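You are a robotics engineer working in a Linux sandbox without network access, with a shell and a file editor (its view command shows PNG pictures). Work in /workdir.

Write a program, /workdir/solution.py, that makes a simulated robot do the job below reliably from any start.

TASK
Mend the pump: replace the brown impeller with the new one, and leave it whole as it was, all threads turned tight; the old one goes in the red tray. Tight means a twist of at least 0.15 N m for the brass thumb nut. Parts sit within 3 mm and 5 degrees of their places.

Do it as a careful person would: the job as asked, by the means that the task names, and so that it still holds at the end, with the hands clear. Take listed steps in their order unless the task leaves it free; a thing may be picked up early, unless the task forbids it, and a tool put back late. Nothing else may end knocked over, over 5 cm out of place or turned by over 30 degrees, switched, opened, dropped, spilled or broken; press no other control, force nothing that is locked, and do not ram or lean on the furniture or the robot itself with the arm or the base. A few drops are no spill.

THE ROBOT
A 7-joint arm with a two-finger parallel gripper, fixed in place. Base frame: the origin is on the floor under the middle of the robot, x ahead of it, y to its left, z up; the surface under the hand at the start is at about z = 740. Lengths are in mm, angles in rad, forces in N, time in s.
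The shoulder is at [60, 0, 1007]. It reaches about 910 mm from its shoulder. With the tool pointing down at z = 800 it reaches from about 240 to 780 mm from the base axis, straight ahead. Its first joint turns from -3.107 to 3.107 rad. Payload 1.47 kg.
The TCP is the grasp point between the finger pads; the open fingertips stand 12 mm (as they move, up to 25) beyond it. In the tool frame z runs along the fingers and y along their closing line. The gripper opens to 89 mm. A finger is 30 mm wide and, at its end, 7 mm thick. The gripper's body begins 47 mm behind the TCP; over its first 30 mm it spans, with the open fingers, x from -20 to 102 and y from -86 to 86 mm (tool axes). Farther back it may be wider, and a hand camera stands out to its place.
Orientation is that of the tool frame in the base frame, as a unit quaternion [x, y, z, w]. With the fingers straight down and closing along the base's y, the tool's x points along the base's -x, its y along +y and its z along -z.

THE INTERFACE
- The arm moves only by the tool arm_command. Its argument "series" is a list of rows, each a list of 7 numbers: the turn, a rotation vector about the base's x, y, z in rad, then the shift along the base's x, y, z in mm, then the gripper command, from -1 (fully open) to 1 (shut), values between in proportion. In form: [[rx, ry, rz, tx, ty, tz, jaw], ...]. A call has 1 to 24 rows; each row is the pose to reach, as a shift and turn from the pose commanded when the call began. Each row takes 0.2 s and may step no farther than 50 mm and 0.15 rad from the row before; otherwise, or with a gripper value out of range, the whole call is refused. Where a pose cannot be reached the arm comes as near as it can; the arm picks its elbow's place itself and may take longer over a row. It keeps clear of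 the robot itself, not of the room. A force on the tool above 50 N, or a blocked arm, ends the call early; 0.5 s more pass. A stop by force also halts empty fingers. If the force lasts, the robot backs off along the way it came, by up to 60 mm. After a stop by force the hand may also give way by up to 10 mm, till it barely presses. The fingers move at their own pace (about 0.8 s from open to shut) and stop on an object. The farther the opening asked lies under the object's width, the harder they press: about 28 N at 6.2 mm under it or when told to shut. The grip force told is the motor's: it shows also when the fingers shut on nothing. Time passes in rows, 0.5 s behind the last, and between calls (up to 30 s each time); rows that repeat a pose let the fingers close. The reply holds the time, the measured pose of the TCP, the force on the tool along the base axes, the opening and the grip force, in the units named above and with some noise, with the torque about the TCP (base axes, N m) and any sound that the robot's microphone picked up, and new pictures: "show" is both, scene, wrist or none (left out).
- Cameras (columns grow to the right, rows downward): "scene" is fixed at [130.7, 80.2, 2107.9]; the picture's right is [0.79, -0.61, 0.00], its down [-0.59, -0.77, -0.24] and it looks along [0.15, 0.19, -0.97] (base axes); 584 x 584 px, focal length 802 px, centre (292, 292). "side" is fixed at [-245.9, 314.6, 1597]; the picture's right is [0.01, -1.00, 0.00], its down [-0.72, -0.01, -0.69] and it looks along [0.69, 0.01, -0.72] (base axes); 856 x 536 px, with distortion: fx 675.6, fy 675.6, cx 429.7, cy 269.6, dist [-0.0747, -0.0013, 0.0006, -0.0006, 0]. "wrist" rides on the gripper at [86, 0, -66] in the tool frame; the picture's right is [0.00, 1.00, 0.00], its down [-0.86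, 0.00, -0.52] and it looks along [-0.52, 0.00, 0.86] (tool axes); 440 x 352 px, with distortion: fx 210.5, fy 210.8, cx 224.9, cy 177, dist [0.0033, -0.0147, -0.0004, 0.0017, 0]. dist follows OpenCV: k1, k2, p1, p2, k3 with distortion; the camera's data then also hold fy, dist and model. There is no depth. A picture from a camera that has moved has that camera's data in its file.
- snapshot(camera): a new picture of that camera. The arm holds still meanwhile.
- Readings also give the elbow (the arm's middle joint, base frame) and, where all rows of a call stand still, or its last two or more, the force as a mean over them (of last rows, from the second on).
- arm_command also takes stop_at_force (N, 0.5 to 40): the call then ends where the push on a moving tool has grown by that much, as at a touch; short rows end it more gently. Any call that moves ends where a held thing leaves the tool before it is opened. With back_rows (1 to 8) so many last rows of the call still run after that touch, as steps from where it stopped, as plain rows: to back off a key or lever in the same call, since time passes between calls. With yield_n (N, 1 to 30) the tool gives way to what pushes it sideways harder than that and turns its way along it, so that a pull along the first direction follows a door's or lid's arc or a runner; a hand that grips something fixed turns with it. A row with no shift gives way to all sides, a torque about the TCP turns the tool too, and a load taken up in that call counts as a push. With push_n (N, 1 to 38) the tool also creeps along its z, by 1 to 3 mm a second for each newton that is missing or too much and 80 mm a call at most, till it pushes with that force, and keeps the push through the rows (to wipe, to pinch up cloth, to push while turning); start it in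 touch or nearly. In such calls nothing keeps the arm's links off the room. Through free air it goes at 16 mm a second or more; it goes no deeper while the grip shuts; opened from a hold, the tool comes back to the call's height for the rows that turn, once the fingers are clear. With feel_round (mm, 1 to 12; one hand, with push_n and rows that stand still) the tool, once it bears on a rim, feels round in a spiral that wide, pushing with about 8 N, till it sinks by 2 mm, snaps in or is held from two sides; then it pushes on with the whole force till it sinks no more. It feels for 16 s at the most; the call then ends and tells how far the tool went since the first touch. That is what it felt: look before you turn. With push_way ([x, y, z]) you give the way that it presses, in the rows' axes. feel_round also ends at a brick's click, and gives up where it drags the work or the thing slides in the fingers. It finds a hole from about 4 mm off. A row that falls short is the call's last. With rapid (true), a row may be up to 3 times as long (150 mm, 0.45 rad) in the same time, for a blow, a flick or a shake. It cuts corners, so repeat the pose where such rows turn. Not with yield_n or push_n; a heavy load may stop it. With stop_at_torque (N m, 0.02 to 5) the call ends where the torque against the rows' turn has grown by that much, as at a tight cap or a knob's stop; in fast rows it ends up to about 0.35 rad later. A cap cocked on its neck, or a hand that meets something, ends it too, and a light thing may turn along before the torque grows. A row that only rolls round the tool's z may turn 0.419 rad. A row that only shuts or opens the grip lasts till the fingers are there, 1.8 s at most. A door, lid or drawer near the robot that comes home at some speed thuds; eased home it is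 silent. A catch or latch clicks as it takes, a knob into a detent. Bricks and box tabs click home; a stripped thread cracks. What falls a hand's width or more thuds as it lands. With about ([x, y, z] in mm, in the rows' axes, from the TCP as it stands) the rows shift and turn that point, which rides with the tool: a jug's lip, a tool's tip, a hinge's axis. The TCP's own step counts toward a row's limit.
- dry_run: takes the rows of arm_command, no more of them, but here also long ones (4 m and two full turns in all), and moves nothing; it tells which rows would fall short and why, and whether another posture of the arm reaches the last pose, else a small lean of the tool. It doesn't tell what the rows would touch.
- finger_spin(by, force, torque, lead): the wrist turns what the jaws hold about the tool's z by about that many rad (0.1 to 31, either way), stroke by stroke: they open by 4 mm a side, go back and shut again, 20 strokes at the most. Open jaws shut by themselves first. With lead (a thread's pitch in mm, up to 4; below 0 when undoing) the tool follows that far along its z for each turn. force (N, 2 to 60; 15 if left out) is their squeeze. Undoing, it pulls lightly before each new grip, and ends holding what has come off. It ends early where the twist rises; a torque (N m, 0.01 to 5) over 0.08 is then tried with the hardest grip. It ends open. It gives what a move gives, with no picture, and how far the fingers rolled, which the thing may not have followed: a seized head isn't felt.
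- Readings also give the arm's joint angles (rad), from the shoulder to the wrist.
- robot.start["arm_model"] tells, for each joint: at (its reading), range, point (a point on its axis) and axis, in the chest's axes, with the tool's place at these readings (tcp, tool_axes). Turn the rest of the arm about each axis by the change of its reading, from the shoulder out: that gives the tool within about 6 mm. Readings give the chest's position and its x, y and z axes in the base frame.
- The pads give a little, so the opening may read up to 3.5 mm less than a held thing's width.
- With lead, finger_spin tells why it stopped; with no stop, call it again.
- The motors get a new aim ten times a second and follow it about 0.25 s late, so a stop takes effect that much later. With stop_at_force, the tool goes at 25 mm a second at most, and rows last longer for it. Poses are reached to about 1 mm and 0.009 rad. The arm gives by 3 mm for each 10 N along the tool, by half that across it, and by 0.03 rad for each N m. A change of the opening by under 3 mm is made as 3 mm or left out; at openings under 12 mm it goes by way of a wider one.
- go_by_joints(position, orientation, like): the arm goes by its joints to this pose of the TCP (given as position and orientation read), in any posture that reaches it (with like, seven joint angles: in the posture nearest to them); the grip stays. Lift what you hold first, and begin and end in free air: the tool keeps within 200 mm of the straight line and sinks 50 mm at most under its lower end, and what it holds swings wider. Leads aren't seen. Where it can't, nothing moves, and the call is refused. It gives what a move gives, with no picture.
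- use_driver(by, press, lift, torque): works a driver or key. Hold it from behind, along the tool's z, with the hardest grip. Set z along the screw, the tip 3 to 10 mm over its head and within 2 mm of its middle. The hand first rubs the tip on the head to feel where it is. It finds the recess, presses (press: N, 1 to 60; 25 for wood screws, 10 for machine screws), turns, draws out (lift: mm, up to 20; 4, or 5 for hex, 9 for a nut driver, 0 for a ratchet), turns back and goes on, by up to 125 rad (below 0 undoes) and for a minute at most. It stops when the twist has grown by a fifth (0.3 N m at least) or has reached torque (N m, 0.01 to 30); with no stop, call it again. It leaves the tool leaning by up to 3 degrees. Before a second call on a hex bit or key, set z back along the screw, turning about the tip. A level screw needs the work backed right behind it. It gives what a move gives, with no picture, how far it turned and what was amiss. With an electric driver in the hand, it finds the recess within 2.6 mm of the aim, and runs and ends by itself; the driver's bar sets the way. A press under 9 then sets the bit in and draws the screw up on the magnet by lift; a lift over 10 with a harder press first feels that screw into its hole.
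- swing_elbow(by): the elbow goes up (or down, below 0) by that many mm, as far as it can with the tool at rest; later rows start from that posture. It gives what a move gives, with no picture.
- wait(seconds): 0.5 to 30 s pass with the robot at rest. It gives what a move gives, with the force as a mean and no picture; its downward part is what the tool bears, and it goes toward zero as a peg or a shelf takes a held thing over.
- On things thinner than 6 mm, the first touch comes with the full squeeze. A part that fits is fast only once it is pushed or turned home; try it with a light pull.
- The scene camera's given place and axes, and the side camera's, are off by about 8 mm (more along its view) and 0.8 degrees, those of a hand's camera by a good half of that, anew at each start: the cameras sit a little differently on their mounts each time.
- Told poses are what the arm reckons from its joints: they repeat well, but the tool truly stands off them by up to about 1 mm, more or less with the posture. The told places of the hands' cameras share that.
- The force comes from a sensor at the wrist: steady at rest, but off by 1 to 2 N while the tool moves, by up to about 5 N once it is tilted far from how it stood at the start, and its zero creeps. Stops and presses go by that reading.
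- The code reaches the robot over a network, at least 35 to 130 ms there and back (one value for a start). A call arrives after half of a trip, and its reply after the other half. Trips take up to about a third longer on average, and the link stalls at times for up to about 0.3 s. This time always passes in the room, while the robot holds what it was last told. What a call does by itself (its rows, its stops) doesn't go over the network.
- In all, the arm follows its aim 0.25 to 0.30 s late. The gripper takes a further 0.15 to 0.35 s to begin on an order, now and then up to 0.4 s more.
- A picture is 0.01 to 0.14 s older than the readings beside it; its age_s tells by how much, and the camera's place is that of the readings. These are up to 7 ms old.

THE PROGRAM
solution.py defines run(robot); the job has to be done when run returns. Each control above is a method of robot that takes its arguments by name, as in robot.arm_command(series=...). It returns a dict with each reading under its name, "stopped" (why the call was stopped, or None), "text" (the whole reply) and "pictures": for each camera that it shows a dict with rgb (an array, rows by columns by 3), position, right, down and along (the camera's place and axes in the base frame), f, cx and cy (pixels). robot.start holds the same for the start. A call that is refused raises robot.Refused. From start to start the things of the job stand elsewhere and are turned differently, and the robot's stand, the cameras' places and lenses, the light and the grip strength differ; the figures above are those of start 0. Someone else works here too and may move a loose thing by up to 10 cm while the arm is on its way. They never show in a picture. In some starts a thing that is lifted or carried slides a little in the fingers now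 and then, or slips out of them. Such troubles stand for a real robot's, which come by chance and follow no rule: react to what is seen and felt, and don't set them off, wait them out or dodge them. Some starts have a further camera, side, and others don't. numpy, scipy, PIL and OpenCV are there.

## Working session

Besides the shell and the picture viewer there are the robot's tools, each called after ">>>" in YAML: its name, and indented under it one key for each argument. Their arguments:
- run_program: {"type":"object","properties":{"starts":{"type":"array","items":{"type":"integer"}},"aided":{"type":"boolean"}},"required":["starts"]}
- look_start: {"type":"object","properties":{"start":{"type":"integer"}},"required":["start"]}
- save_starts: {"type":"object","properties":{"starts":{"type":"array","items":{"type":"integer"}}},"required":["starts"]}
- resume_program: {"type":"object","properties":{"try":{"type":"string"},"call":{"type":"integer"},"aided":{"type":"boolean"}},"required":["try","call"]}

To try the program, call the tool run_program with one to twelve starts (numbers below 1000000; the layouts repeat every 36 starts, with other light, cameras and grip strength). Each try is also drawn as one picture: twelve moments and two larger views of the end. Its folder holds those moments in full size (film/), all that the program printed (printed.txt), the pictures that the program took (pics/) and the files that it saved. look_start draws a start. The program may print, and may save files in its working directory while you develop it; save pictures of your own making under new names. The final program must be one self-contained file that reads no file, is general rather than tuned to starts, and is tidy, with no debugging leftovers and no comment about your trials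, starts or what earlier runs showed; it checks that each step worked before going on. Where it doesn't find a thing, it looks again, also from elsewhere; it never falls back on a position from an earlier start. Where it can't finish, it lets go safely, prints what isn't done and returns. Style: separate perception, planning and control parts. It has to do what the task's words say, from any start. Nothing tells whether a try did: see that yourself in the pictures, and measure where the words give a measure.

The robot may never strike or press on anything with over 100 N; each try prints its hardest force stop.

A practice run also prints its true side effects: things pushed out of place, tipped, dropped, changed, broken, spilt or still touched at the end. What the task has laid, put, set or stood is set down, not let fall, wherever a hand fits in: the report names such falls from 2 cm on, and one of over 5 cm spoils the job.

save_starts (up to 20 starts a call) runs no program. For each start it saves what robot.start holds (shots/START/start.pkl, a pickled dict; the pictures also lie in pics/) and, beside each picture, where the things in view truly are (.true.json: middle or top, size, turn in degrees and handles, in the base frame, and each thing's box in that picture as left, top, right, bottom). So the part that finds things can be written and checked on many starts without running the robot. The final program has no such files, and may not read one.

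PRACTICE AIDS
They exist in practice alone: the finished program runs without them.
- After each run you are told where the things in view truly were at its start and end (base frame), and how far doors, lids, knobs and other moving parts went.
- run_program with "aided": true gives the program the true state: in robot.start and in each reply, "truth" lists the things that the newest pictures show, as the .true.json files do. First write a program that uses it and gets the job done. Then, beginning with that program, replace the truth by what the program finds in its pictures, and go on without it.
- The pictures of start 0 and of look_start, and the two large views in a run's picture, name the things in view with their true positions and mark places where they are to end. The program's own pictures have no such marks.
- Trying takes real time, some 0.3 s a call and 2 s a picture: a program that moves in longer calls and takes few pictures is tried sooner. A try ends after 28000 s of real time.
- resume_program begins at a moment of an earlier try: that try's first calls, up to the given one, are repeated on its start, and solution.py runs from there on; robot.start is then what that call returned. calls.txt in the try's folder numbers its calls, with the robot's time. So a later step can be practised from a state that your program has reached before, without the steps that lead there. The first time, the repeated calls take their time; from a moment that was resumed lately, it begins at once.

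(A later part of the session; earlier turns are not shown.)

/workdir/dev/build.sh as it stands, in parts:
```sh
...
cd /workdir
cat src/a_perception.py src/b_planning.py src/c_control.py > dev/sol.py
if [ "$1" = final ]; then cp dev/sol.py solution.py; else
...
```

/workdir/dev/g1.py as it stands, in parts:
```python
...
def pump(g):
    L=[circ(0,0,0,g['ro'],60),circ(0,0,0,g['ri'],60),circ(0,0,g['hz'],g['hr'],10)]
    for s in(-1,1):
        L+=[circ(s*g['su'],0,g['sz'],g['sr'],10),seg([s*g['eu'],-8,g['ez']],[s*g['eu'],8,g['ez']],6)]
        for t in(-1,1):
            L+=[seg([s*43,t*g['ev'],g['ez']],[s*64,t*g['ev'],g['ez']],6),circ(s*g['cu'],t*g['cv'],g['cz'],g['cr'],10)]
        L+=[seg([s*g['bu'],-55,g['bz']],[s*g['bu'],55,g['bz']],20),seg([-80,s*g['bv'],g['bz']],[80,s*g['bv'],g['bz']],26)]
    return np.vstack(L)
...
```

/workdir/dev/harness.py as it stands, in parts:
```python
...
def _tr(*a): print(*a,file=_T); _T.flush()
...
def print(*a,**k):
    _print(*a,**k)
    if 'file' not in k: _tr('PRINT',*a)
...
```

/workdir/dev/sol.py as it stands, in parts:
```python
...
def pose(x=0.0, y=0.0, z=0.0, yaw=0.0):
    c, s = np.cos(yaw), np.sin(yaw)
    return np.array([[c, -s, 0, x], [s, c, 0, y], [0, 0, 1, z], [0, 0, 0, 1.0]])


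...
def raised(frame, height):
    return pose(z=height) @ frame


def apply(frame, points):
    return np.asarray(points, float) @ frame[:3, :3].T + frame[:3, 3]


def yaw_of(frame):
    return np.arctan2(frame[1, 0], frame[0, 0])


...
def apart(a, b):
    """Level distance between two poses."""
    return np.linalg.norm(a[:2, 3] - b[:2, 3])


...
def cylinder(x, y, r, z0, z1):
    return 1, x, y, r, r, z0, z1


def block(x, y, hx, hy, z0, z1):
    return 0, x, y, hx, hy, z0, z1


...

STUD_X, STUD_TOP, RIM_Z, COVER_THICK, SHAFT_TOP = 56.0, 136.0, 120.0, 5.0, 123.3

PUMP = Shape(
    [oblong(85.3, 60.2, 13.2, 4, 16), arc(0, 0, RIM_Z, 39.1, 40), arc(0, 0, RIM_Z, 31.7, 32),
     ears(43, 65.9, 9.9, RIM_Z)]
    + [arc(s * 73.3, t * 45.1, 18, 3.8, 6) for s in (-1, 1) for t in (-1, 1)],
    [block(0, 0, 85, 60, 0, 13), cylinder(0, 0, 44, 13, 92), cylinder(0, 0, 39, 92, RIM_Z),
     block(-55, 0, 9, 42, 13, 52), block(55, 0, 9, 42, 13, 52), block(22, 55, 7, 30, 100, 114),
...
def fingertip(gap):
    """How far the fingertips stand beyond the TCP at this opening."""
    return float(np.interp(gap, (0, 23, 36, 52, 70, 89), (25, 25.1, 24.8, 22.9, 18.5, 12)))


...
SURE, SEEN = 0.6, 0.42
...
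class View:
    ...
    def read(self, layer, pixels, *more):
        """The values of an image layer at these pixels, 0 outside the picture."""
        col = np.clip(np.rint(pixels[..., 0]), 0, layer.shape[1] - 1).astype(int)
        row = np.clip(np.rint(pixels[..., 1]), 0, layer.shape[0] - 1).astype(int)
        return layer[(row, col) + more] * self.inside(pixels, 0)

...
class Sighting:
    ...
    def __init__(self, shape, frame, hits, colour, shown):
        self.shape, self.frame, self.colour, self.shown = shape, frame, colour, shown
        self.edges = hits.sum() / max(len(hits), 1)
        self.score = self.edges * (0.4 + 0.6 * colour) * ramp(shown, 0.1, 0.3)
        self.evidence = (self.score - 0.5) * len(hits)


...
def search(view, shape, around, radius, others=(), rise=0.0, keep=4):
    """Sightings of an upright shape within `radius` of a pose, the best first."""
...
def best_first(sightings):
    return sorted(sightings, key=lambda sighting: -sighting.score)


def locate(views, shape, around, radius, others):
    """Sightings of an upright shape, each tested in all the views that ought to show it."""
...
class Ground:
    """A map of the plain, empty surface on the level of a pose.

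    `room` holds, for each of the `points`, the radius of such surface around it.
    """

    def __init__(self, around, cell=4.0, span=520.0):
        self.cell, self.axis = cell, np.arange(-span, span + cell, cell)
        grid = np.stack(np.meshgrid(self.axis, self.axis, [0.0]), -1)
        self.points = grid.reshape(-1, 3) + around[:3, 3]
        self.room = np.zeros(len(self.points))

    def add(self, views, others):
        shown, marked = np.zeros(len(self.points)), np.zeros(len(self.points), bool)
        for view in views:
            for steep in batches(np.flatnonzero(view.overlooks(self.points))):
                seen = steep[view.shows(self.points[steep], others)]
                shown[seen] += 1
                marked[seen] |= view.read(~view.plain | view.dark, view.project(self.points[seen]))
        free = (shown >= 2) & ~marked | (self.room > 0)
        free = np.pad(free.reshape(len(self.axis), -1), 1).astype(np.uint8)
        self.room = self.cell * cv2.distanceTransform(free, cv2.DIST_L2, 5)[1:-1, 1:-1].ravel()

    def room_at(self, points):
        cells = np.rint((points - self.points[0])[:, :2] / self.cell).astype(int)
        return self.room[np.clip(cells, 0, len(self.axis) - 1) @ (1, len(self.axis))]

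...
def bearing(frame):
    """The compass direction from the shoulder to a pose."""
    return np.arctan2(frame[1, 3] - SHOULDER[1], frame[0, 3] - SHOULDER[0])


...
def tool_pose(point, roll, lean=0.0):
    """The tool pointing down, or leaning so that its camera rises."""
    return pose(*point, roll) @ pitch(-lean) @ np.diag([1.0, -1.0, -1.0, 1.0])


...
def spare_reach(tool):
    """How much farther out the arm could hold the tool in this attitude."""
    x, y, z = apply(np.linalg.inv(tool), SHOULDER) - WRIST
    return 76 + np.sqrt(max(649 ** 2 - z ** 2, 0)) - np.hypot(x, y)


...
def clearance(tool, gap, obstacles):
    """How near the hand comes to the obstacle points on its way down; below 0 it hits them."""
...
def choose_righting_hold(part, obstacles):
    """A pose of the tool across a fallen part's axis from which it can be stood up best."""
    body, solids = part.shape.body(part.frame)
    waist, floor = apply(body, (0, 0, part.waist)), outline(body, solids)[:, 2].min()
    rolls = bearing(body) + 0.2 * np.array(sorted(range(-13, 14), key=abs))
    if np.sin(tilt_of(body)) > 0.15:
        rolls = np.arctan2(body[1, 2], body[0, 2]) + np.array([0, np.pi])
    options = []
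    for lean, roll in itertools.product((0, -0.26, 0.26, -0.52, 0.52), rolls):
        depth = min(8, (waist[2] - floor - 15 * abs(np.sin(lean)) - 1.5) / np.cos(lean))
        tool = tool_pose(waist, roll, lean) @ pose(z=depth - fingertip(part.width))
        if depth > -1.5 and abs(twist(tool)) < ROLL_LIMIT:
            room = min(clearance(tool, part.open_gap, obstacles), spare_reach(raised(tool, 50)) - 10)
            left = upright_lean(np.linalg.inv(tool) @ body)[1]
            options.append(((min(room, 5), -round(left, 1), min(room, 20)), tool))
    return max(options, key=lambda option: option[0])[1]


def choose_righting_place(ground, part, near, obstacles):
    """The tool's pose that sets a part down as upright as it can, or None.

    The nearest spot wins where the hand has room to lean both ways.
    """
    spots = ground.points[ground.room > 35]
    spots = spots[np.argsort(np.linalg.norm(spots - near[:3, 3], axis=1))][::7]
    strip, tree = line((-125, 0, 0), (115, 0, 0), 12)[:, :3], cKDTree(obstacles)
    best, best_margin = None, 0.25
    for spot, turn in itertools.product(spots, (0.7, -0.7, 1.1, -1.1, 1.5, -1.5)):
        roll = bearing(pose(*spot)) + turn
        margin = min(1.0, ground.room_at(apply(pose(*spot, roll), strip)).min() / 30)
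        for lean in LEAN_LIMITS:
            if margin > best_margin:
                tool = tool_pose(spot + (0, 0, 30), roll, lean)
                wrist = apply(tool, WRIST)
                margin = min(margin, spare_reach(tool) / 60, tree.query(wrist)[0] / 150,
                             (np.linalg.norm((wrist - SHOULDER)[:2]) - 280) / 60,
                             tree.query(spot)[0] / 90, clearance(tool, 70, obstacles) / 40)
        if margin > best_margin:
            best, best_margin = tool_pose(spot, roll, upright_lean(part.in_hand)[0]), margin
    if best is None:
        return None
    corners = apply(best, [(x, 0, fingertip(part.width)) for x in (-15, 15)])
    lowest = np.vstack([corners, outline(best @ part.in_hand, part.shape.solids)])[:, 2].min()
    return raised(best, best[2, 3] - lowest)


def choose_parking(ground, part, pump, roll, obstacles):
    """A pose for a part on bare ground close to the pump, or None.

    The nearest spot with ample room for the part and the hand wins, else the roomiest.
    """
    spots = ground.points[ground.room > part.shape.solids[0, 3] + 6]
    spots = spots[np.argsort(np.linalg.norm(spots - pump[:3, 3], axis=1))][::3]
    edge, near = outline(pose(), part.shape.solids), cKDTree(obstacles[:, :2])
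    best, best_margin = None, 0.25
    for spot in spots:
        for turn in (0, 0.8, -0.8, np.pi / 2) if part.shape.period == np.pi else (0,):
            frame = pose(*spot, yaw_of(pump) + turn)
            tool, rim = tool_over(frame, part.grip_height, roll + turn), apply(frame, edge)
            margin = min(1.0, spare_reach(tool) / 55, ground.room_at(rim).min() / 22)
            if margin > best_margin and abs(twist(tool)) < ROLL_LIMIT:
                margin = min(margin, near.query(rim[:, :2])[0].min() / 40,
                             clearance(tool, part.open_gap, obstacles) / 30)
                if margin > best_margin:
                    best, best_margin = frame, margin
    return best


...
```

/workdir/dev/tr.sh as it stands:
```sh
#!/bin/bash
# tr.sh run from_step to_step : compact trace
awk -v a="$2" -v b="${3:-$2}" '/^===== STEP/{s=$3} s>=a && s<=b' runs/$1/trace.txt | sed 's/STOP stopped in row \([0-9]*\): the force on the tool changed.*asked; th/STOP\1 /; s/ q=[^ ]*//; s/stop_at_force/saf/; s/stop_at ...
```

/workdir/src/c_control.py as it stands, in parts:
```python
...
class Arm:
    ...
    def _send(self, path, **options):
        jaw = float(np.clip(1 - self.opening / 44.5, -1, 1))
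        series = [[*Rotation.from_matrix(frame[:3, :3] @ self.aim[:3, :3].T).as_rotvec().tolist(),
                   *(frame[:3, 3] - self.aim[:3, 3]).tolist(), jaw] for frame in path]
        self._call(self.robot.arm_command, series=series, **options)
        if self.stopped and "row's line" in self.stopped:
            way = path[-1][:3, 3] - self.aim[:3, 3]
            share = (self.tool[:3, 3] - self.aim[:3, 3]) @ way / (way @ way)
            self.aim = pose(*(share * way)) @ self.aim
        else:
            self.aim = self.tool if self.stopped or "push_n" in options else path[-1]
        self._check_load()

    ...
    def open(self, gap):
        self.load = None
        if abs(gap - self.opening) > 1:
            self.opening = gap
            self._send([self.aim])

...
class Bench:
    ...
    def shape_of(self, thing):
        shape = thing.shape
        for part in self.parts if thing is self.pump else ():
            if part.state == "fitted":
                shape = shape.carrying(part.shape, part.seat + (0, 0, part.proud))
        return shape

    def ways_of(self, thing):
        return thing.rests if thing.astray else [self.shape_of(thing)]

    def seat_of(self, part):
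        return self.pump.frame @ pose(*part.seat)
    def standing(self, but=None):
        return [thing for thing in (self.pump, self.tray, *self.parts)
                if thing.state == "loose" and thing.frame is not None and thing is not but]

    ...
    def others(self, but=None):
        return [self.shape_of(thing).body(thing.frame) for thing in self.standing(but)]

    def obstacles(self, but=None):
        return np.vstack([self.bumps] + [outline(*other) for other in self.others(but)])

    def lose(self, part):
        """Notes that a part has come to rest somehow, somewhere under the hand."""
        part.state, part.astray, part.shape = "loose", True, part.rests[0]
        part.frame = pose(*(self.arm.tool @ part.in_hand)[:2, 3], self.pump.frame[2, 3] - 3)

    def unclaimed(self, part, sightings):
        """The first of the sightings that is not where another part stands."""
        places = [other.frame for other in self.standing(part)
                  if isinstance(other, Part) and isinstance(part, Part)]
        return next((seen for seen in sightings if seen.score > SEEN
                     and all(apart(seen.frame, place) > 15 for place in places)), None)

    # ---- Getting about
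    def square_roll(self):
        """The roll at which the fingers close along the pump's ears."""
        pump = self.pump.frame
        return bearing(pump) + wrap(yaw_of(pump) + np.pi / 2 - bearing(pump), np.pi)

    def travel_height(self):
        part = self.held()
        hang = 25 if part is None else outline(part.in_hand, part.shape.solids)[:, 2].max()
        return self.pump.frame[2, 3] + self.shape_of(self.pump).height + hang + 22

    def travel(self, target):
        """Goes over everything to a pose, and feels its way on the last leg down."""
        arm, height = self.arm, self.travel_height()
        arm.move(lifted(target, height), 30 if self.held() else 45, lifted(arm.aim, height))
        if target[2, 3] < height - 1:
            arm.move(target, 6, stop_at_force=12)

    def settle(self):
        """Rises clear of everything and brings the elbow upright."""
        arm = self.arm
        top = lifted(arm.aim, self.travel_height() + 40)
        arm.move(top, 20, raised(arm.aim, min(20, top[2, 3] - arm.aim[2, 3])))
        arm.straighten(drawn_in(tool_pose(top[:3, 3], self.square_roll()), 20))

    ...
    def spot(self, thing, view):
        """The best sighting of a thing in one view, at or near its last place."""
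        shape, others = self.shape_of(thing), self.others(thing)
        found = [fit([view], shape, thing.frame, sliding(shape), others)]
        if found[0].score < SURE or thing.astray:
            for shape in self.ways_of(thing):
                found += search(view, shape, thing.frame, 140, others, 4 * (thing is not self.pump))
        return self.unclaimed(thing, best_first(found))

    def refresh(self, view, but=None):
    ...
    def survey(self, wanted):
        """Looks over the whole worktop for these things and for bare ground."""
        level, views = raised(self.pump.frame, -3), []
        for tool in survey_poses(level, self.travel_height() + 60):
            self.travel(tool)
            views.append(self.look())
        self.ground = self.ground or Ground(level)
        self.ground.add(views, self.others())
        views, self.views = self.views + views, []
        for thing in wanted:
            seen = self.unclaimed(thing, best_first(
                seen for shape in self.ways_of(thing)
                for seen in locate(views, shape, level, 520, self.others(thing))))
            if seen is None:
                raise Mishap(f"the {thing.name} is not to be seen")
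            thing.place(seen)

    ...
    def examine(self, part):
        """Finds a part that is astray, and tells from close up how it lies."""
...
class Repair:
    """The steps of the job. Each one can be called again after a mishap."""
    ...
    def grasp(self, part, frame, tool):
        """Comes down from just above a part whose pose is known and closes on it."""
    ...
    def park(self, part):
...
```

```bash
cd /workdir; for r in 024_start3 024_start8; do echo $r; grep "STEP\|PRINT\|  rest\|TRUE\|parking\|Error\|END" runs/$r/trace.txt | awk '/STEP 2 /{f=1} f' | cut -c1-130 | sed 's/  */ /g'; done | grep -v "TRUE.* 9[0-9][0-9]\.\]" | head -150
```

```text
024_start3
===== STEP 2 s0 after call 34 real 66s
===== STEP 3 S0 after call 50 real 109s
 TRUE black strainer [550. 163. 756.] -27.0 180
 rest t180 [549.66 162.61 740.61] yaw=-0.0 tilt=0.3 e=0.96 c=1.00 sh=0.95 S=0.96 E=117
 rest t0 [549.69 162.62 741.14] yaw=-0.0 tilt=0.3 e=0.95 c=1.00 sh=0.72 S=0.95 E=62
 parking strainer (array([564.74, 145.92, 776.84]), 102)
 parking strainer (array([564.74, 145.92, 776.84]), 102)
 TRUE black strainer [559. 156. 766.] 12.0 90
 rest t90 [558.18 154.32 740.36] yaw=102.3 tilt=2.8 e=0.76 c=0.91 sh=0.89 S=0.72 E=43
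 rest t0 [558.37 153. 745.23] yaw=-77.4 tilt=2.7 e=0.45 c=1.00 sh=0.72 S=0.45 E=-7
 parking strainer (array([572.74, 145.92, 767.82]), 102)
 parking strainer (array([572.74, 145.92, 767.82]), 102)
 TRUE black strainer [570. 158. 756.] -40.0 0
 rest t0 [569.57 157.16 739.39] yaw=0.0 tilt=0.3 e=0.91 c=1.00 sh=0.72 S=0.91 E=57
 rest t180 [569.62 157.15 738.92] yaw=0.0 tilt=0.1 e=0.66 c=1.00 sh=0.95 S=0.66 E=40
===== STEP 4 n0 after call 117 real 241s
 TRUE brown impeller [357. 498. 866.] -45.0 0
===== STEP 5 N0 after call 140 real 499s
 TRUE brass thumb nut [709. 154. 747.] -171.0 0
 rest t0 [709.15 153.58 740.2 ] yaw=0.0 tilt=0.1 e=1.00 c=1.00 sh=0.84 S=1.00 E=47
 rest t180 [709.18 153.59 745.09] yaw=0.0 tilt=0.5 e=0.65 c=0.94 sh=0.91 S=0.63 E=18
===== STEP 6 i0 after call 149 real 515s
===== STEP 7 I0 after call 165 real 547s
 TRUE new impeller [485. 137. 755.] -129.0 0
 rest t0 [484.95 136.89 739.78] yaw=-8.6 tilt=0.2 e=0.81 c=0.84 sh=0.87 S=0.74 E=44
 rest t131 [463.61 128.66 740.67] yaw=39.8 tilt=3.5 e=0.41 c=0.98 sh=0.95 S=0.40 E=-14
===== STEP 8 s1 after call 176 real 567s
===== STEP 9 S1 after call 192 real 595s
 TRUE black strainer [645. 129. 756.] -145.0 0
 rest t0 [644.91 128.29 739.35] yaw=-0.0 tilt=0.3 e=0.88 c=1.00 sh=0.72 S=0.88 E=53
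 rest t180 [644.84 128.24 738.82] yaw=-0.0 tilt=0.5 e=0.64 c=1.00 sh=0.94 S=0.64 E=35
===== STEP 10 n1 after call 203 real 611s
===== STEP 11 N1 after call 219 real 635s
 TRUE brass thumb nut [587. 239. 747.] 151.0 180
 TRUE brass thumb nut [317. 538. 878.] -45.0 0
 rest t180 [586.34 238.4 740.66] yaw=0.0 tilt=1.2 e=0.84 c=1.00 sh=0.92 S=0.84 E=49
 rest t0 [586.24 238.28 736.05] yaw=0.0 tilt=0.7 e=0.74 c=1.00 sh=0.83 S=0.74 E=22
 parking thumb nut (array([588.74, 257.92, 768.52]), 66)
 parking thumb nut (array([588.74, 257.92, 768.52]), 66)
 TRUE brass thumb nut [591. 274. 752.] 151.0 90
 rest t90 [590.29 273.13 740.7 ] yaw=62.0 tilt=1.2 e=0.76 c=0.98 sh=0.66 S=0.75 E=33
 rest t52 [589.54 275. 740.4 ] yaw=16.6 tilt=0.9 e=0.55 c=0.84 sh=0.85 S=0.50 E=-0
 parking thumb nut (array([676.74, 269.92, 768.52]), 110)
 parking thumb nut (array([676.74, 269.92, 768.52]), 110)
 TRUE brass thumb nut [317. 538. 878.] -45.0 0
 TRUE brass thumb nut [673. 282. 747.] 178.0 0
 rest t0 [672.39 281.69 740.18] yaw=0.0 tilt=0.4 e=1.00 c=1.00 sh=0.83 S=1.00 E=46
 rest t180 [672.47 281.63 745.05] yaw=-0.0 tilt=0.6 e=0.66 c=0.96 sh=0.92 S=0.64 E=20
===== STEP 12 i1 after call 288 real 760s
===== STEP 13 I1 after call 304 real 791s
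 TRUE new impeller [594. 81. 755.] -102.0 0
 rest t0 [593.54 81.16 739.61] yaw=18.1 tilt=0.3 e=0.84 c=0.77 sh=0.88 S=0.72 E=41
 rest t131 [588.53 80.05 736.72] yaw=-64.3 tilt=1.3 e=0.36 c=0.96 sh=1.06 S=0.35 E=-25
===== STEP 99 draw the hand clear after call 315 real 812s
END 318 real 816s 191 MB
024_start8
===== STEP 2 s0 after call 34 real 63s
===== STEP 3 S0 after call 50 real 104s
 rest t180 [607.78 83.66 740.38] yaw=0.0 tilt=0.3 e=0.89 c=1.00 sh=0.94 S=0.89 E=100
 rest t0 [607.6 83.7 740.79] yaw=-0.0 tilt=0.5 e=0.90 c=1.00 sh=0.72 S=0.90 E=56
 parking strainer (array([616.98, 93.68, 776.88]), 95)
 parking strainer (array([616.98, 93.68, 776.88]), 95)
 TRUE black strainer [612. 106. 766.] 6.0 90
 rest t90 [610.12 102.83 740.11] yaw=96.0 tilt=4.3 e=0.80 c=0.94 sh=0.89 S=0.77 E=54
 rest t0 [610.67 102.64 743.93] yaw=-84.0 tilt=0.8 e=0.42 c=1.00 sh=0.72 S=0.42 E=-11
 parking strainer (array([608.98, 101.68, 768.02]), 96)
 parking strainer (array([608.98, 101.68, 768.02]), 96)
 TRUE black strainer [609. 112. 756.] -80.0 0
 rest t0 [608.2 110.43 738.71] yaw=-0.0 tilt=1.3 e=0.84 c=1.00 sh=0.71 S=0.84 E=46
 rest t180 [608.23 110.36 738.22] yaw=-0.0 tilt=1.2 e=0.61 c=1.00 sh=0.94 S=0.61 E=29
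===== STEP 4 n0 after call 117 real 230s
 TRUE brown impeller [393. 463. 866.] -45.0 0
===== STEP 5 N0 after call 140 real 504s
 TRUE brass thumb nut [115. 671. 747.] -129.0 0
 rest t0 [115.47 669.26 739.66] yaw=-0.0 tilt=0.3 e=0.91 c=0.92 sh=0.83 S=0.87 E=34
 rest t180 [115.45 669.19 744.43] yaw=-0.0 tilt=0.2 e=0.61 c=0.91 sh=0.94 S=0.58 E=12
===== STEP 6 i0 after call 151 real 522s
===== STEP 7 I0 after call 168 real 556s
 TRUE new impeller [153. 663. 763.] 161.0 18
 rest t0 [149.03 661.46 747.44] yaw=-18.9 tilt=16.6 e=0.75 c=0.91 sh=0.91 S=0.71 E=40
 rest t180 [149.16 665.29 726.96] yaw=-18.5 tilt=1.7 e=0.39 c=0.97 sh=1.03 S=0.38 E=-15
 parking new impeller (array([168.98, 665.68, 780.15]), 167)
 parking new impeller (array([168.98, 665.68, 780.15]), 167)
 TRUE new impeller [176. 664. 755.] 140.0 0
 rest t0 [177.1 662.8 739.63] yaw=19.6 tilt=0.2 e=0.73 c=0.90 sh=0.89 S=0.69 E=36
 rest t180 [172.36 683.26 739.94] yaw=19.6 tilt=3.8 e=0.27 c=0.91 sh=1.00 S=0.25 E=-30
===== STEP 8 s1 after call 206 real 634s
===== STEP 9 S1 after call 222 real 659s
 rest t180 [566.42 78.54 740.13] yaw=-0.0 tilt=0.5 e=0.93 c=1.00 sh=0.95 S=0.93 E=110
 rest t0 [566.36 78.67 740.65] yaw=0.0 tilt=0.6 e=0.94 c=1.00 sh=0.72 S=0.94 E=61
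 parking strainer (array([576.98, 77.68, 777.16]), -32)
 parking strainer (array([576.98, 77.68, 777.16]), -32)
 TRUE black strainer [586. 71. 766.] -122.0 89
 rest t90 [587.7 70.41 739.85] yaw=-30.9 tilt=5.1 e=0.77 c=0.93 sh=0.72 S=0.74 E=38
 rest t0 [578.93 73.1 741.89] yaw=-31.4 tilt=1.0 e=0.36 c=0.88 sh=0.72 S=0.33 E=-23
 parking strainer (array([588.98, 69.68, 767.33]), -33)
 parking strainer (array([588.98, 69.68, 767.33]), -33)
 TRUE black strainer [600. 63. 756.] -135.0 0
 rest t0 [599.7 61.62 738.56] yaw=-0.0 tilt=1.3 e=0.83 c=1.00 sh=0.72 S=0.83 E=45
 rest t180 [599.66 61.56 738.04] yaw=-0.0 tilt=1.3 e=0.60 c=1.00 sh=0.94 S=0.60 E=27
===== STEP 10 n1 after call 289 real 788s
===== STEP 11 N1 after call 306 real 821s
 TRUE brass thumb nut [623. 243. 747.] -76.0 0
 TRUE brass thumb nut [353. 503. 878.] -45.0 0
 rest t0 [622.93 240.77 739.7 ] yaw=-0.0 tilt=0.2 e=0.99 c=1.00 sh=0.83 S=0.99 E=45
 rest t180 [622.98 240.71 744.53] yaw=0.0 tilt=0.6 e=0.65 c=0.99 sh=0.95 S=0.65 E=22
===== STEP 12 i1 after call 319 real 841s
===== STEP 13 I1 after call 336 real 876s
 TRUE new impeller [726. 87. 755.] 12.0 0
 rest t0 [726.14 85.29 739.61] yaw=11.9 tilt=0.0 e=0.78 c=0.72 sh=0.88 S=0.65 E=28
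 rest t131 [726.27 81.35 735.89] yaw=-136.4 tilt=3.7 e=0.31 c=0.84 sh=0.91 S=0.28 E=-31
===== STEP 99 draw the hand clear after call 345 real 891s
END 348 real 895s 191 MB
```

```bash
cd /workdir; W=170 dev/tr.sh 024_start3 11 | grep -v "rest\|spot\|TRUE\|PIC" | sed -n 8,42p
```

```text
229 travel.move t=670.5 n=16 p=[586.5,237.9,936.3] r=-15.7 F=[0.9,0.1,-1.0] Tz=0.0 g=70.0/0.1 
230 travel.move t=676.9 n=24 p=[586.2,238.0,795.1] r=-15.7 F=[0.7,0.4,-0.6] Tz=0.01 g=70.0/0.0 {saf: 12} 
231 travel.move t=677.8 n=1 p=[586.6,238.0,789.7] r=-15.7 F=[0.6,-0.2,-0.5] Tz=0.01 g=70.0/0.1 {saf: 12} 
233 stand_up.open t=681.5 n=1 p=[586.5,238.0,789.6] r=-15.7 F=[0.7,-0.1,-0.5] Tz=0.01 g=36.0/0.0 m[0.72,-0.12,-0.54]
234 travel.move t=685.5 n=17 p=[589.8,243.8,936.1] r=58.8 tl=14.8 F=[1.4,0.0,-0.4] Tz=-0.02 g=35.7/0.1 
235 travel.move t=691.7 n=23 p=[589.6,244.0,799.2] r=58.7 tl=14.8 F=[1.0,-0.1,-0.5] Tz=-0.01 g=36.0/0.1 {saf: 12} 
236 grasp.move t=693.0 n=3 p=[589.7,243.9,784.5] r=58.7 tl=14.6 F=[0.9,0.1,-0.5] Tz=0.0 g=35.7/0.0 {saf: 8} 
237 touch.rise t=694.6 n=5 p=[589.3,243.8,770.1] r=58.7 tl=14.8 F=[1.0,-0.1,-1.0] Tz=-0.01 g=35.7/0.1 {saf: 5} 
238 grip.open t=696.1 n=1 p=[589.3,243.8,770.1] r=58.7 tl=14.6 F=[0.9,-0.2,-1.2] Tz=-0.01 g=22.8/28.2 m[0.98,-0.14,-1.03]
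 grasped thumb nut [-2.5 0. 15.57] -120.61
239 stand_up.rise t=697.3 n=3 p=[589.4,243.7,785.2] r=58.7 tl=14.6 F=[1.1,0.3,-1.1] Tz=-0.01 g=22.8/28.0 
 parking thumb nut (array([588.74,257.92,768.52]),66)
240 travel.move t=700.4 n=10 p=[588.7,257.4,944.4] r=66.2 F=[0.6,0.5,-0.7] Tz=-0.01 g=22.8/27.9 
 parking thumb nut (array([588.74,257.92,768.52]),66)
242 travel.move t=703.4 n=8 p=[588.9,257.5,944.5] r=66.7 tl=58.5 F=[0.6,0.2,-1.0] Tz=-0.02 g=22.8/27.8 
243 travel.move t=709.5 n=24 p=[589.1,257.9,806.3] r=66.7 tl=58.3 F=[0.4,0.2,-0.8] Tz=-0.06 g=22.8/27.7 {saf: 12} 
244 travel.move t=710.9 n=3 p=[588.9,257.8,788.8] r=66.5 tl=58.3 F=[1.0,0.2,-1.0] Tz=0.02 g=22.8/28.1 {saf: 12} 
245 touch.rise t=715.0 n=22 p=[588.9,258.1,766.0] r=66.5 tl=58.3 F=[0.2,-0.1,0.1] Tz=-0.06 g=22.8/28.3 {saf: 2.5} STOP18 e commanded pose now lies on the r 
246 set_down.rise t=715.9 n=1 p=[588.8,258.0,766.9] r=66.6 tl=58.3 F=[0.5,0.3,-0.7] Tz=-0.05 g=22.8/27.7 
247 set_down.open t=717.1 n=1 p=[588.9,258.0,767.0] r=66.6 tl=58.3 F=[0.5,0.3,-0.3] Tz=-0.05 g=35.7/0.1 m[0.45,0.32,-0.51]
248 set_down.rise t=718.4 n=3 p=[588.8,257.9,794.6] r=66.6 tl=58.3 F=[0.7,0.2,-0.6] Tz=-0.03 g=36.0/0.0 
249 settle.move t=721.3 n=11 p=[588.4,257.6,977.2] r=66.4 tl=58.4 F=[1.0,0.1,-0.5] Tz=0.03 g=36.0/0.0 
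250 settle.straighten t=724.0 n=0 p=[589.2,258.0,976.8] r=45.1 F=[1.1,0.3,-1.0] Tz=0.01 g=36.0/0.0 
251 travel.move t=725.1 n=2 p=[551.3,226.4,936.9] r=45.1 F=[0.7,0.8,-0.6] Tz=0.0 g=36.0/0.0 
253 examine.open t=727.5 n=1 p=[551.1,226.5,936.5] r=45.1 F=[0.8,0.8,-0.5] Tz=0.0 g=69.7/0.1 m[0.85,0.77,-0.42]
254 travel.move t=728.7 n=3 p=[590.4,274.0,936.9] r=67.6 F=[0.7,0.5,-0.5] Tz=0.0 g=70.0/0.0 
255 travel.move t=734.9 n=23 p=[590.0,273.9,799.4] r=67.4 F=[0.5,0.0,-0.8] Tz=0.01 g=69.7/0.0 {saf: 12} 
257 travel.move t=738.7 n=15 p=[590.2,274.2,936.8] r=-12.9 F=[0.4,0.1,-0.6] Tz=0.01 g=69.7/0.0 
258 travel.move t=744.8 n=23 p=[590.6,273.7,799.1] r=-12.7 F=[0.7,0.5,-0.5] Tz=0.01 g=69.7/0.1 {saf: 12} 
260 stand_up.open t=748.8 n=1 p=[590.7,273.6,800.0] r=-12.7 F=[0.7,0.4,-0.3] Tz=0.01 g=36.0/0.2 m[0.78,0.46,-0.39]
261 travel.move t=752.8 n=17 p=[593.6,280.1,936.4] r=62.1 tl=15.0 F=[0.5,0.5,-0.5] Tz=0.02 g=35.7/0.0 
262 travel.move t=758.6 n=22 p=[594.1,279.7,807.3] r=61.9 tl=15.0 F=[0.6,0.5,-0.9] Tz=0.03 g=35.7/0.0 {saf: 12} 
263 grasp.move t=759.9 n=3 p=[594.3,279.8,791.9] r=61.9 tl=15.0 F=[1.0,0.2,-0.4] Tz=0.0 g=35.7/0.0 {saf: 8} 
264 touch.rise t=762.1 n=8 p=[594.1,279.6,770.2] r=61.9 tl=15.0 F=[0.5,0.3,-0.7] Tz=0.03 g=35.7/0.1 {saf: 5} 
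265 grip.open t=763.6 n=1 p=[594.2,279.6,770.4] r=61.9 tl=15.0 F=[0.5,0.2,-0.6] Tz=0.03 g=22.8/28.1 m[0.52,0.33,-0.65]
```

View /workdir/runs/024_start3/film.png

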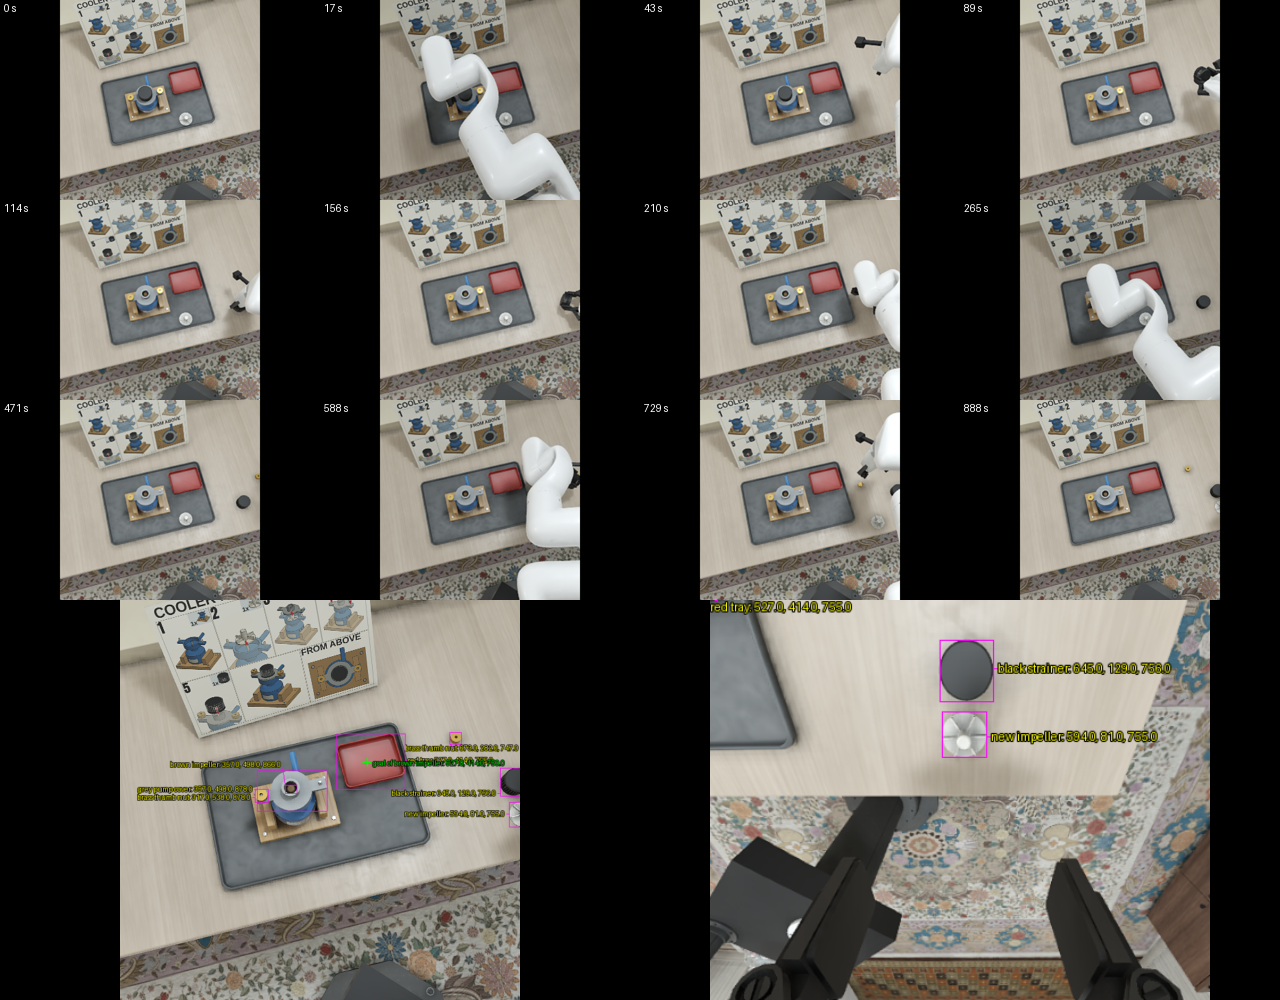

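```bash
cd /workdir; cat > dev/uv.py <<'EOF'
import re,sys,glob,numpy as np
for r in sorted(glob.glob(f'runs/{sys.argv[1]}*')):
    t=open(r+'/trace.txt').read(); m=re.findall(r'mount.*pump \[([^\]]*)\]',t)
    if not m: continue
    p=np.array(m[-1].split(),float)[:2]; last={}; out=[]
    for n,x,y in re.findall(r'parking (\w+)[\w ]* \(array\(\[\s*([-\d.]+)\s*,\s*([-\d.]+)',t):
        d=np.array([float(x),float(y)])-p; uv=(round((d[0]-d[1])/2**.5),round((d[0]+d[1])/2**.5)); s=f'{n[:3]}{uv}'
        if s not in out: out.append(s)
    print(r[5:],round(np.hypot(p[0]-60,p[1])),' '.join(out).replace(', ',','))
EOF
python3 dev/uv.py 023; python3 dev/uv.py 022 | head -6; python3 dev/uv.py 024
```

```text
023_start13 628 str(-240,-76) thu(348,-144) thu(421,-82) cov(337,-3)
023_start14 689 str(351,-141) str(-235,-150) thu(331,-133) thu(410,-133) cov(337,-14) thu(167,-54)
023_start15 677 str(373,-153) thu(328,-40) thu(-229,-93) cov(467,-105)
023_start16 629 str(-243,-68) thu(311,-124) thu(390,-113) cov(337,14)
023_start17 629 str(-243,-74) thu(311,-124) thu(393,-122) cov(337,-3)
023_start18 634 str(325,-133) thu(-226,-141) thu(455,-76) cov(351,28)
023_start19 580 str(325,3) thu(311,-79) thu(325,82) cov(-255,-40)
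023_start20 677 str(450,-122) str(-243,-119) thu(308,-161) thu(387,-156) cov(337,-25) str(-240,-116) str(-240,-122) str(-246,-122) str(-238,-136)
023_start21 613 str(-243,-113) thu(311,-130) thu(393,-116) cov(339,0)
023_start22 613 str(-246,-105) thu(300,-164) thu(382,-116) cov(337,-8)
022_start1 590 str(-246,-116) new(331,-105) str(-243,-119) new(331,-110)
022_start10 581 str(322,-40) new(322,57) str(325,-42) new(173,-59)
022_start11 591 str(187,-57) new(-246,-116)
022_start12 659 str(356,-153) new(421,-76) str(362,-153) new(416,-65)
022_start2 532 
022_start3 580 
024_start3 580 str(396,-102) str(402,-96) thu(334,-6) thu(387,65)
024_start8 569 str(419,-102) str(407,-102) new(-303,-14) str(402,-141) str(416,-139)
```

```bash
cd /workdir; python3 - <<'EOF'
import re
def rep(a,b):
    global s
    assert s.count(a)==1,(s.count(a),a)
    s=s.replace(a,b)
p='src/a_perception.py'; s=open(p).read()
rep('(self.score - 0.5) * len(hits)','(self.score - 0.55) * len(hits)')
rep('''    `room` holds, for each of the `points`, the radius of such surface around it.
''','''    For each of the `points`, `room` holds the radius of such surface around it, and
    `inland` how far it lies from the outer edge of all that surface.
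''')
rep('''        self.room = np.zeros(len(self.points))
''','''        self.room = self.inland = np.zeros(len(self.points))
''')
rep('''        free = (shown >= 2) & ~marked | (self.room > 0)
        free = np.pad(free.reshape(len(self.axis), -1), 1).astype(np.uint8)
        self.room = self.cell * cv2.distanceTransform(free, cv2.DIST_L2, 5)[1:-1, 1:-1].ravel()
''','''        self.room = self._depth((shown >= 2) & ~marked | (self.room > 0))
        core = (self.room > 15).reshape(len(self.axis), -1).astype(np.uint8)
        if core.any():
            self.inland = 15 + self._depth(
                cv2.fillConvexPoly(core, cv2.convexHull(cv2.findNonZero(core)), 1))

    def _depth(self, mask):
        """How deep each point lies inside a region."""
        mask = np.pad(mask.reshape(len(self.axis), -1), 1).astype(np.uint8)
        return self.cell * cv2.distanceTransform(mask, cv2.DIST_L2, 5)[1:-1, 1:-1].ravel()

    def spots(self, room, near, stride):
        """Some of the points with that much room and how far inland they lie, nearest first."""
        order = np.argsort(np.linalg.norm(self.points - near[:3, 3], axis=1))
        order = order[self.room[order] > room][::stride]
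        return zip(self.points[order], self.inland[order])
''')
rep('''STUD_X, STUD_TOP, RIM_Z, COVER_THICK, SHAFT_TOP = 56.0, 136.0, 120.0, 5.0, 123.3
''','''BASE_TOP, RIM_Z, COVER_THICK, STUD_X, STUD_TOP = 13.0, 120.0, 5.0, 56.0, 136.0
''')
rep('block(0, 0, 85, 60, 0, 13)','block(0, 0, 85, 60, 0, BASE_TOP)')
rep('''    [block(0, 0, 85, 60, 0, BASE_TOP), cylinder(0, 0, 44, 13, 92), cylinder(0, 0, 39, 92, RIM_Z),
     block(-55, 0, 9, 42, 13, 52), block(55, 0, 9, 42, 13, 52), block(22, 55, 7, 30, 100, 114),
     block(0, 0, 66, 10, 110, RIM_Z), cylinder(-STUD_X, 0, 3, RIM_Z, STUD_TOP),
     cylinder(STUD_X, 0, 3, RIM_Z, STUD_TOP)],
''','''    [block(0, 0, 85, 60, 0, BASE_TOP), cylinder(0, 0, 44, BASE_TOP, 92),
     cylinder(0, 0, 39, 92, RIM_Z), block(22, 55, 7, 30, 100, 114), block(0, 0, 66, 10, 110, RIM_Z)]
    + [solid for s in (-1, 1) for solid in (block(s * 55, 0, 9, 42, BASE_TOP, 52),
                                            cylinder(s * STUD_X, 0, 3, RIM_Z, STUD_TOP))],
''')
open(p,'w').write(s)

p='src/b_planning.py'; s=open(p).read()
rep('''    spots = ground.points[ground.room > 35]
    spots = spots[np.argsort(np.linalg.norm(spots - near[:3, 3], axis=1))][::7]
''','')
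rep('''    for spot, turn in itertools.product(spots, (0.7, -0.7, 1.1, -1.1, 1.5, -1.5)):
        roll = bearing(pose(*spot)) + turn
        margin = min(1.0, ground.room_at(apply(pose(*spot, roll), strip)).min() / 30)
''','''    for (spot, inland), turn in itertools.product(ground.spots(35, near, 7),
                                                  (0.7, -0.7, 1.1, -1.1, 1.5, -1.5)):
        roll = bearing(pose(*spot)) + turn
        margin = min(1.0, inland / 120, ground.room_at(apply(pose(*spot, roll), strip)).min() / 30)
''')
rep('''            room = min(clearance(tool, part.open_gap, obstacles), spare_reach(raised(tool, 50)) - 10)
''','''            room = min(clearance(tool, part.open_gap, obstacles), spare_reach(raised(tool, 50)) - 9)
''')
rep('''    spots = ground.points[ground.room > part.shape.solids[0, 3] + 6]
    spots = spots[np.argsort(np.linalg.norm(spots - pump[:3, 3], axis=1))][::3]
''','')
rep('''    for spot in spots:
        for turn in (0, 0.8, -0.8, np.pi / 2) if''','''    for spot, inland in ground.spots(part.shape.solids[0, 3] + 6, pump, 3):
        for turn in (0, 0.8, -0.8, 1.4, -1.4) if''')
rep('''min(1.0, spare_reach(tool) / 55, ground.room_at(rim).min() / 22)''','''min(1.0, spare_reach(tool) / 55, inland / 100, ground.room_at(rim).min() / 22)''')
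open(p,'w').write(s)

p='src/c_control.py'; s=open(p).read()
rep('''@ way / (way @ way)''','''@ way / max(way @ way, 1e-9)''')
rep('''    def ways_of(self, thing):
        return thing.rests if thing.astray else [self.shape_of(thing)]

''','')
rep('''        part.frame = pose(*(self.arm.tool @ part.in_hand)[:2, 3], self.pump.frame[2, 3] - 3)
''','''        part.frame = self.on_worktop(self.arm.tool @ part.in_hand)
''')
rep('''    def lose(self, part):''','''    def on_worktop(self, frame):
        return pose(*frame[:2, 3], self.pump.frame[2, 3] - 3, yaw_of(frame))

    def haunts(self, thing, around, radius):
        """The shapes, poses and radii with which to search for a thing."""
        if not thing.astray:
            return [(self.shape_of(thing), around, radius)]
        levels = (self.on_worktop(around), radius), (raised(self.pump.frame, BASE_TOP), 100)
        return [(shape, *level) for shape in thing.rests for level in levels]

    def lose(self, part):''')
rep('''    def unclaimed(self, part, sightings):
        """The first of the sightings that is not where another part stands."""
        places = [other.frame for other in self.standing(part)
                  if isinstance(other, Part) and isinstance(part, Part)]
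        return next((seen for seen in sightings if seen.score > SEEN
                     and all(apart(seen.frame, place) > 15 for place in places)), None)
''','''    def believable(self, thing, sightings):
        """The best sighting that has something under it and is not where another part stands."""
        places = [other.frame for other in self.standing(thing)
                  if isinstance(other, Part) and isinstance(thing, Part)]
        for seen in best_first(sightings):
            x, y, z = apply(np.linalg.inv(self.pump.frame), seen.frame[:3, 3])
            on_base = (np.abs((x, y)) < PUMP.solids[0, 3:5]).all()
            if (seen.score > SEEN and all(apart(seen.frame, place) > 15 for place in places)
                    and (not thing.astray or on_base == (z > BASE_TOP / 2))):
                return seen
        return None
''')
rep('''            for shape in self.ways_of(thing):
                found += search(view, shape, thing.frame, 140, others, 4 * (thing is not self.pump))
        return self.unclaimed(thing, best_first(found))
''','''            for haunt in self.haunts(thing, thing.frame, 140):
                found += search(view, *haunt, others, rise=0 if thing is self.pump else 4)
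        return self.believable(thing, found)
''')
rep('''            seen = self.unclaimed(thing, best_first(
                seen for shape in self.ways_of(thing)
                for seen in locate(views, shape, level, 520, self.others(thing))))
''','''            seen = self.believable(thing, [seen for haunt in self.haunts(thing, level, 520)
                                           for seen in locate(views, *haunt, self.others(thing))])
''')
rep('''level, views = raised(self.pump.frame, -3), []''','''level, views = self.on_worktop(self.pump.frame), []''')
open(p,'w').write(s)
EOF
cat > dev/x_drop.py <<'EOF'
_rng=np.random.default_rng(int(__import__('time').time()*1000)%100000)
def _tip(self, part):
    arm,b=self.arm,self.bench
    self.free(part); part.astray=True; self.park(part); b.examine(part)
    roll=yaw_of(choose_righting_place(b.ground,part,part.frame,b.obstacles(part)))
    w=apply(part.frame,(0,0,part.waist)); tool=tool_pose(w,roll,-0.45)@pose(z=(1 if part in b.nuts else 6)-fingertip(part.width))
    arm.open(part.open_gap); b.travel(raised(tool,40)); self.grasp(part,part.frame,tool); part.state='held'
    b.travel(tool_pose((*tool[:2,3],b.travel_height()),roll))
    b.travel(tool_pose((*tool[:2,3],743+_rng.uniform(45,110)),roll,1.05))
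    arm.open(part.open_gap); b.lose(part); b.settle()
def _near(self, part):
    arm,b=self.arm,self.bench
    self.free(part)
    k=_rng.integers(5); r=part.shape.solids[0,3]
    p=[b.pump.frame@pose(72+r,-40),b.pump.frame@pose(0,-62-r-3),b.pump.frame@pose(_rng.uniform(-20,20),-45-r*.7),b.tray.frame@pose(20,10),b.pump.frame@pose(-88-r,20)][k]
    _tr('PRINT drop',k)
    t=tool_pose((*p[:2,3],b.travel_height()-(10 if k!=3 else 60)),b.square_roll()); b.travel(t)
    arm.open(part.open_gap); b.lose(part); b.settle()
def _steps(self):
    b=self.bench
    out=[("find the pump", self.find_pump),("find the new impeller and the red tray", b.survey, [b.new, b.tray])]
    for k,f in enumerate((self.tip,self.near,self.near)):
        out+=[(f"i{k}", f, b.new),(f"I{k}", self.stand_up, b.new),(f"s{k}", f, b.strainer),(f"S{k}", self.stand_up, b.strainer),(f"n{k}", f, b.nuts[0]),(f"N{k}", self.stand_up, b.nuts[0])]
    return out
Repair.tip=_tip; Repair.near=_near; Repair.steps=_steps
EOF
grep -n SHAFT_TOP src/*.py; EXTRA=dev/x_drop.py dev/build.sh dev; awk 'length>100{print FILENAME": "FNR}' dev/sol.py
cat > dev/ev.sh <<'EOF'
#!/bin/bash
# ev.sh run [from_step] : events of a run
grep "STEP\|PRINT\|  rest\|TRUE\|Error\|END\|REFUSED" runs/$1/trace.txt | awk -v s="STEP ${2:-2} " 'index($0,s){f=1} f' | grep -v "TRUE.* \(9[0-9][0-9]\|8[6-9][0-9]\)\.\]" | awk '/  rest/{if(p)next;p=1;print;next}{p=0;print}' | sed 's/  */ /g; s/===== //; s/after call//; s/real.*s$//; s/\(\.[0-9]\)[0-9]\([] ]\)/\1\2/g; s/While trying to //' | cut -c1-120 | awk '/STEP/{printf "\n%s",$0;next}{printf " |%s",$0}END{print ""}'
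EOF
chmod +x dev/ev.sh
```

```text
1627 dev/sol.py
dev/sol.py: 1189
```

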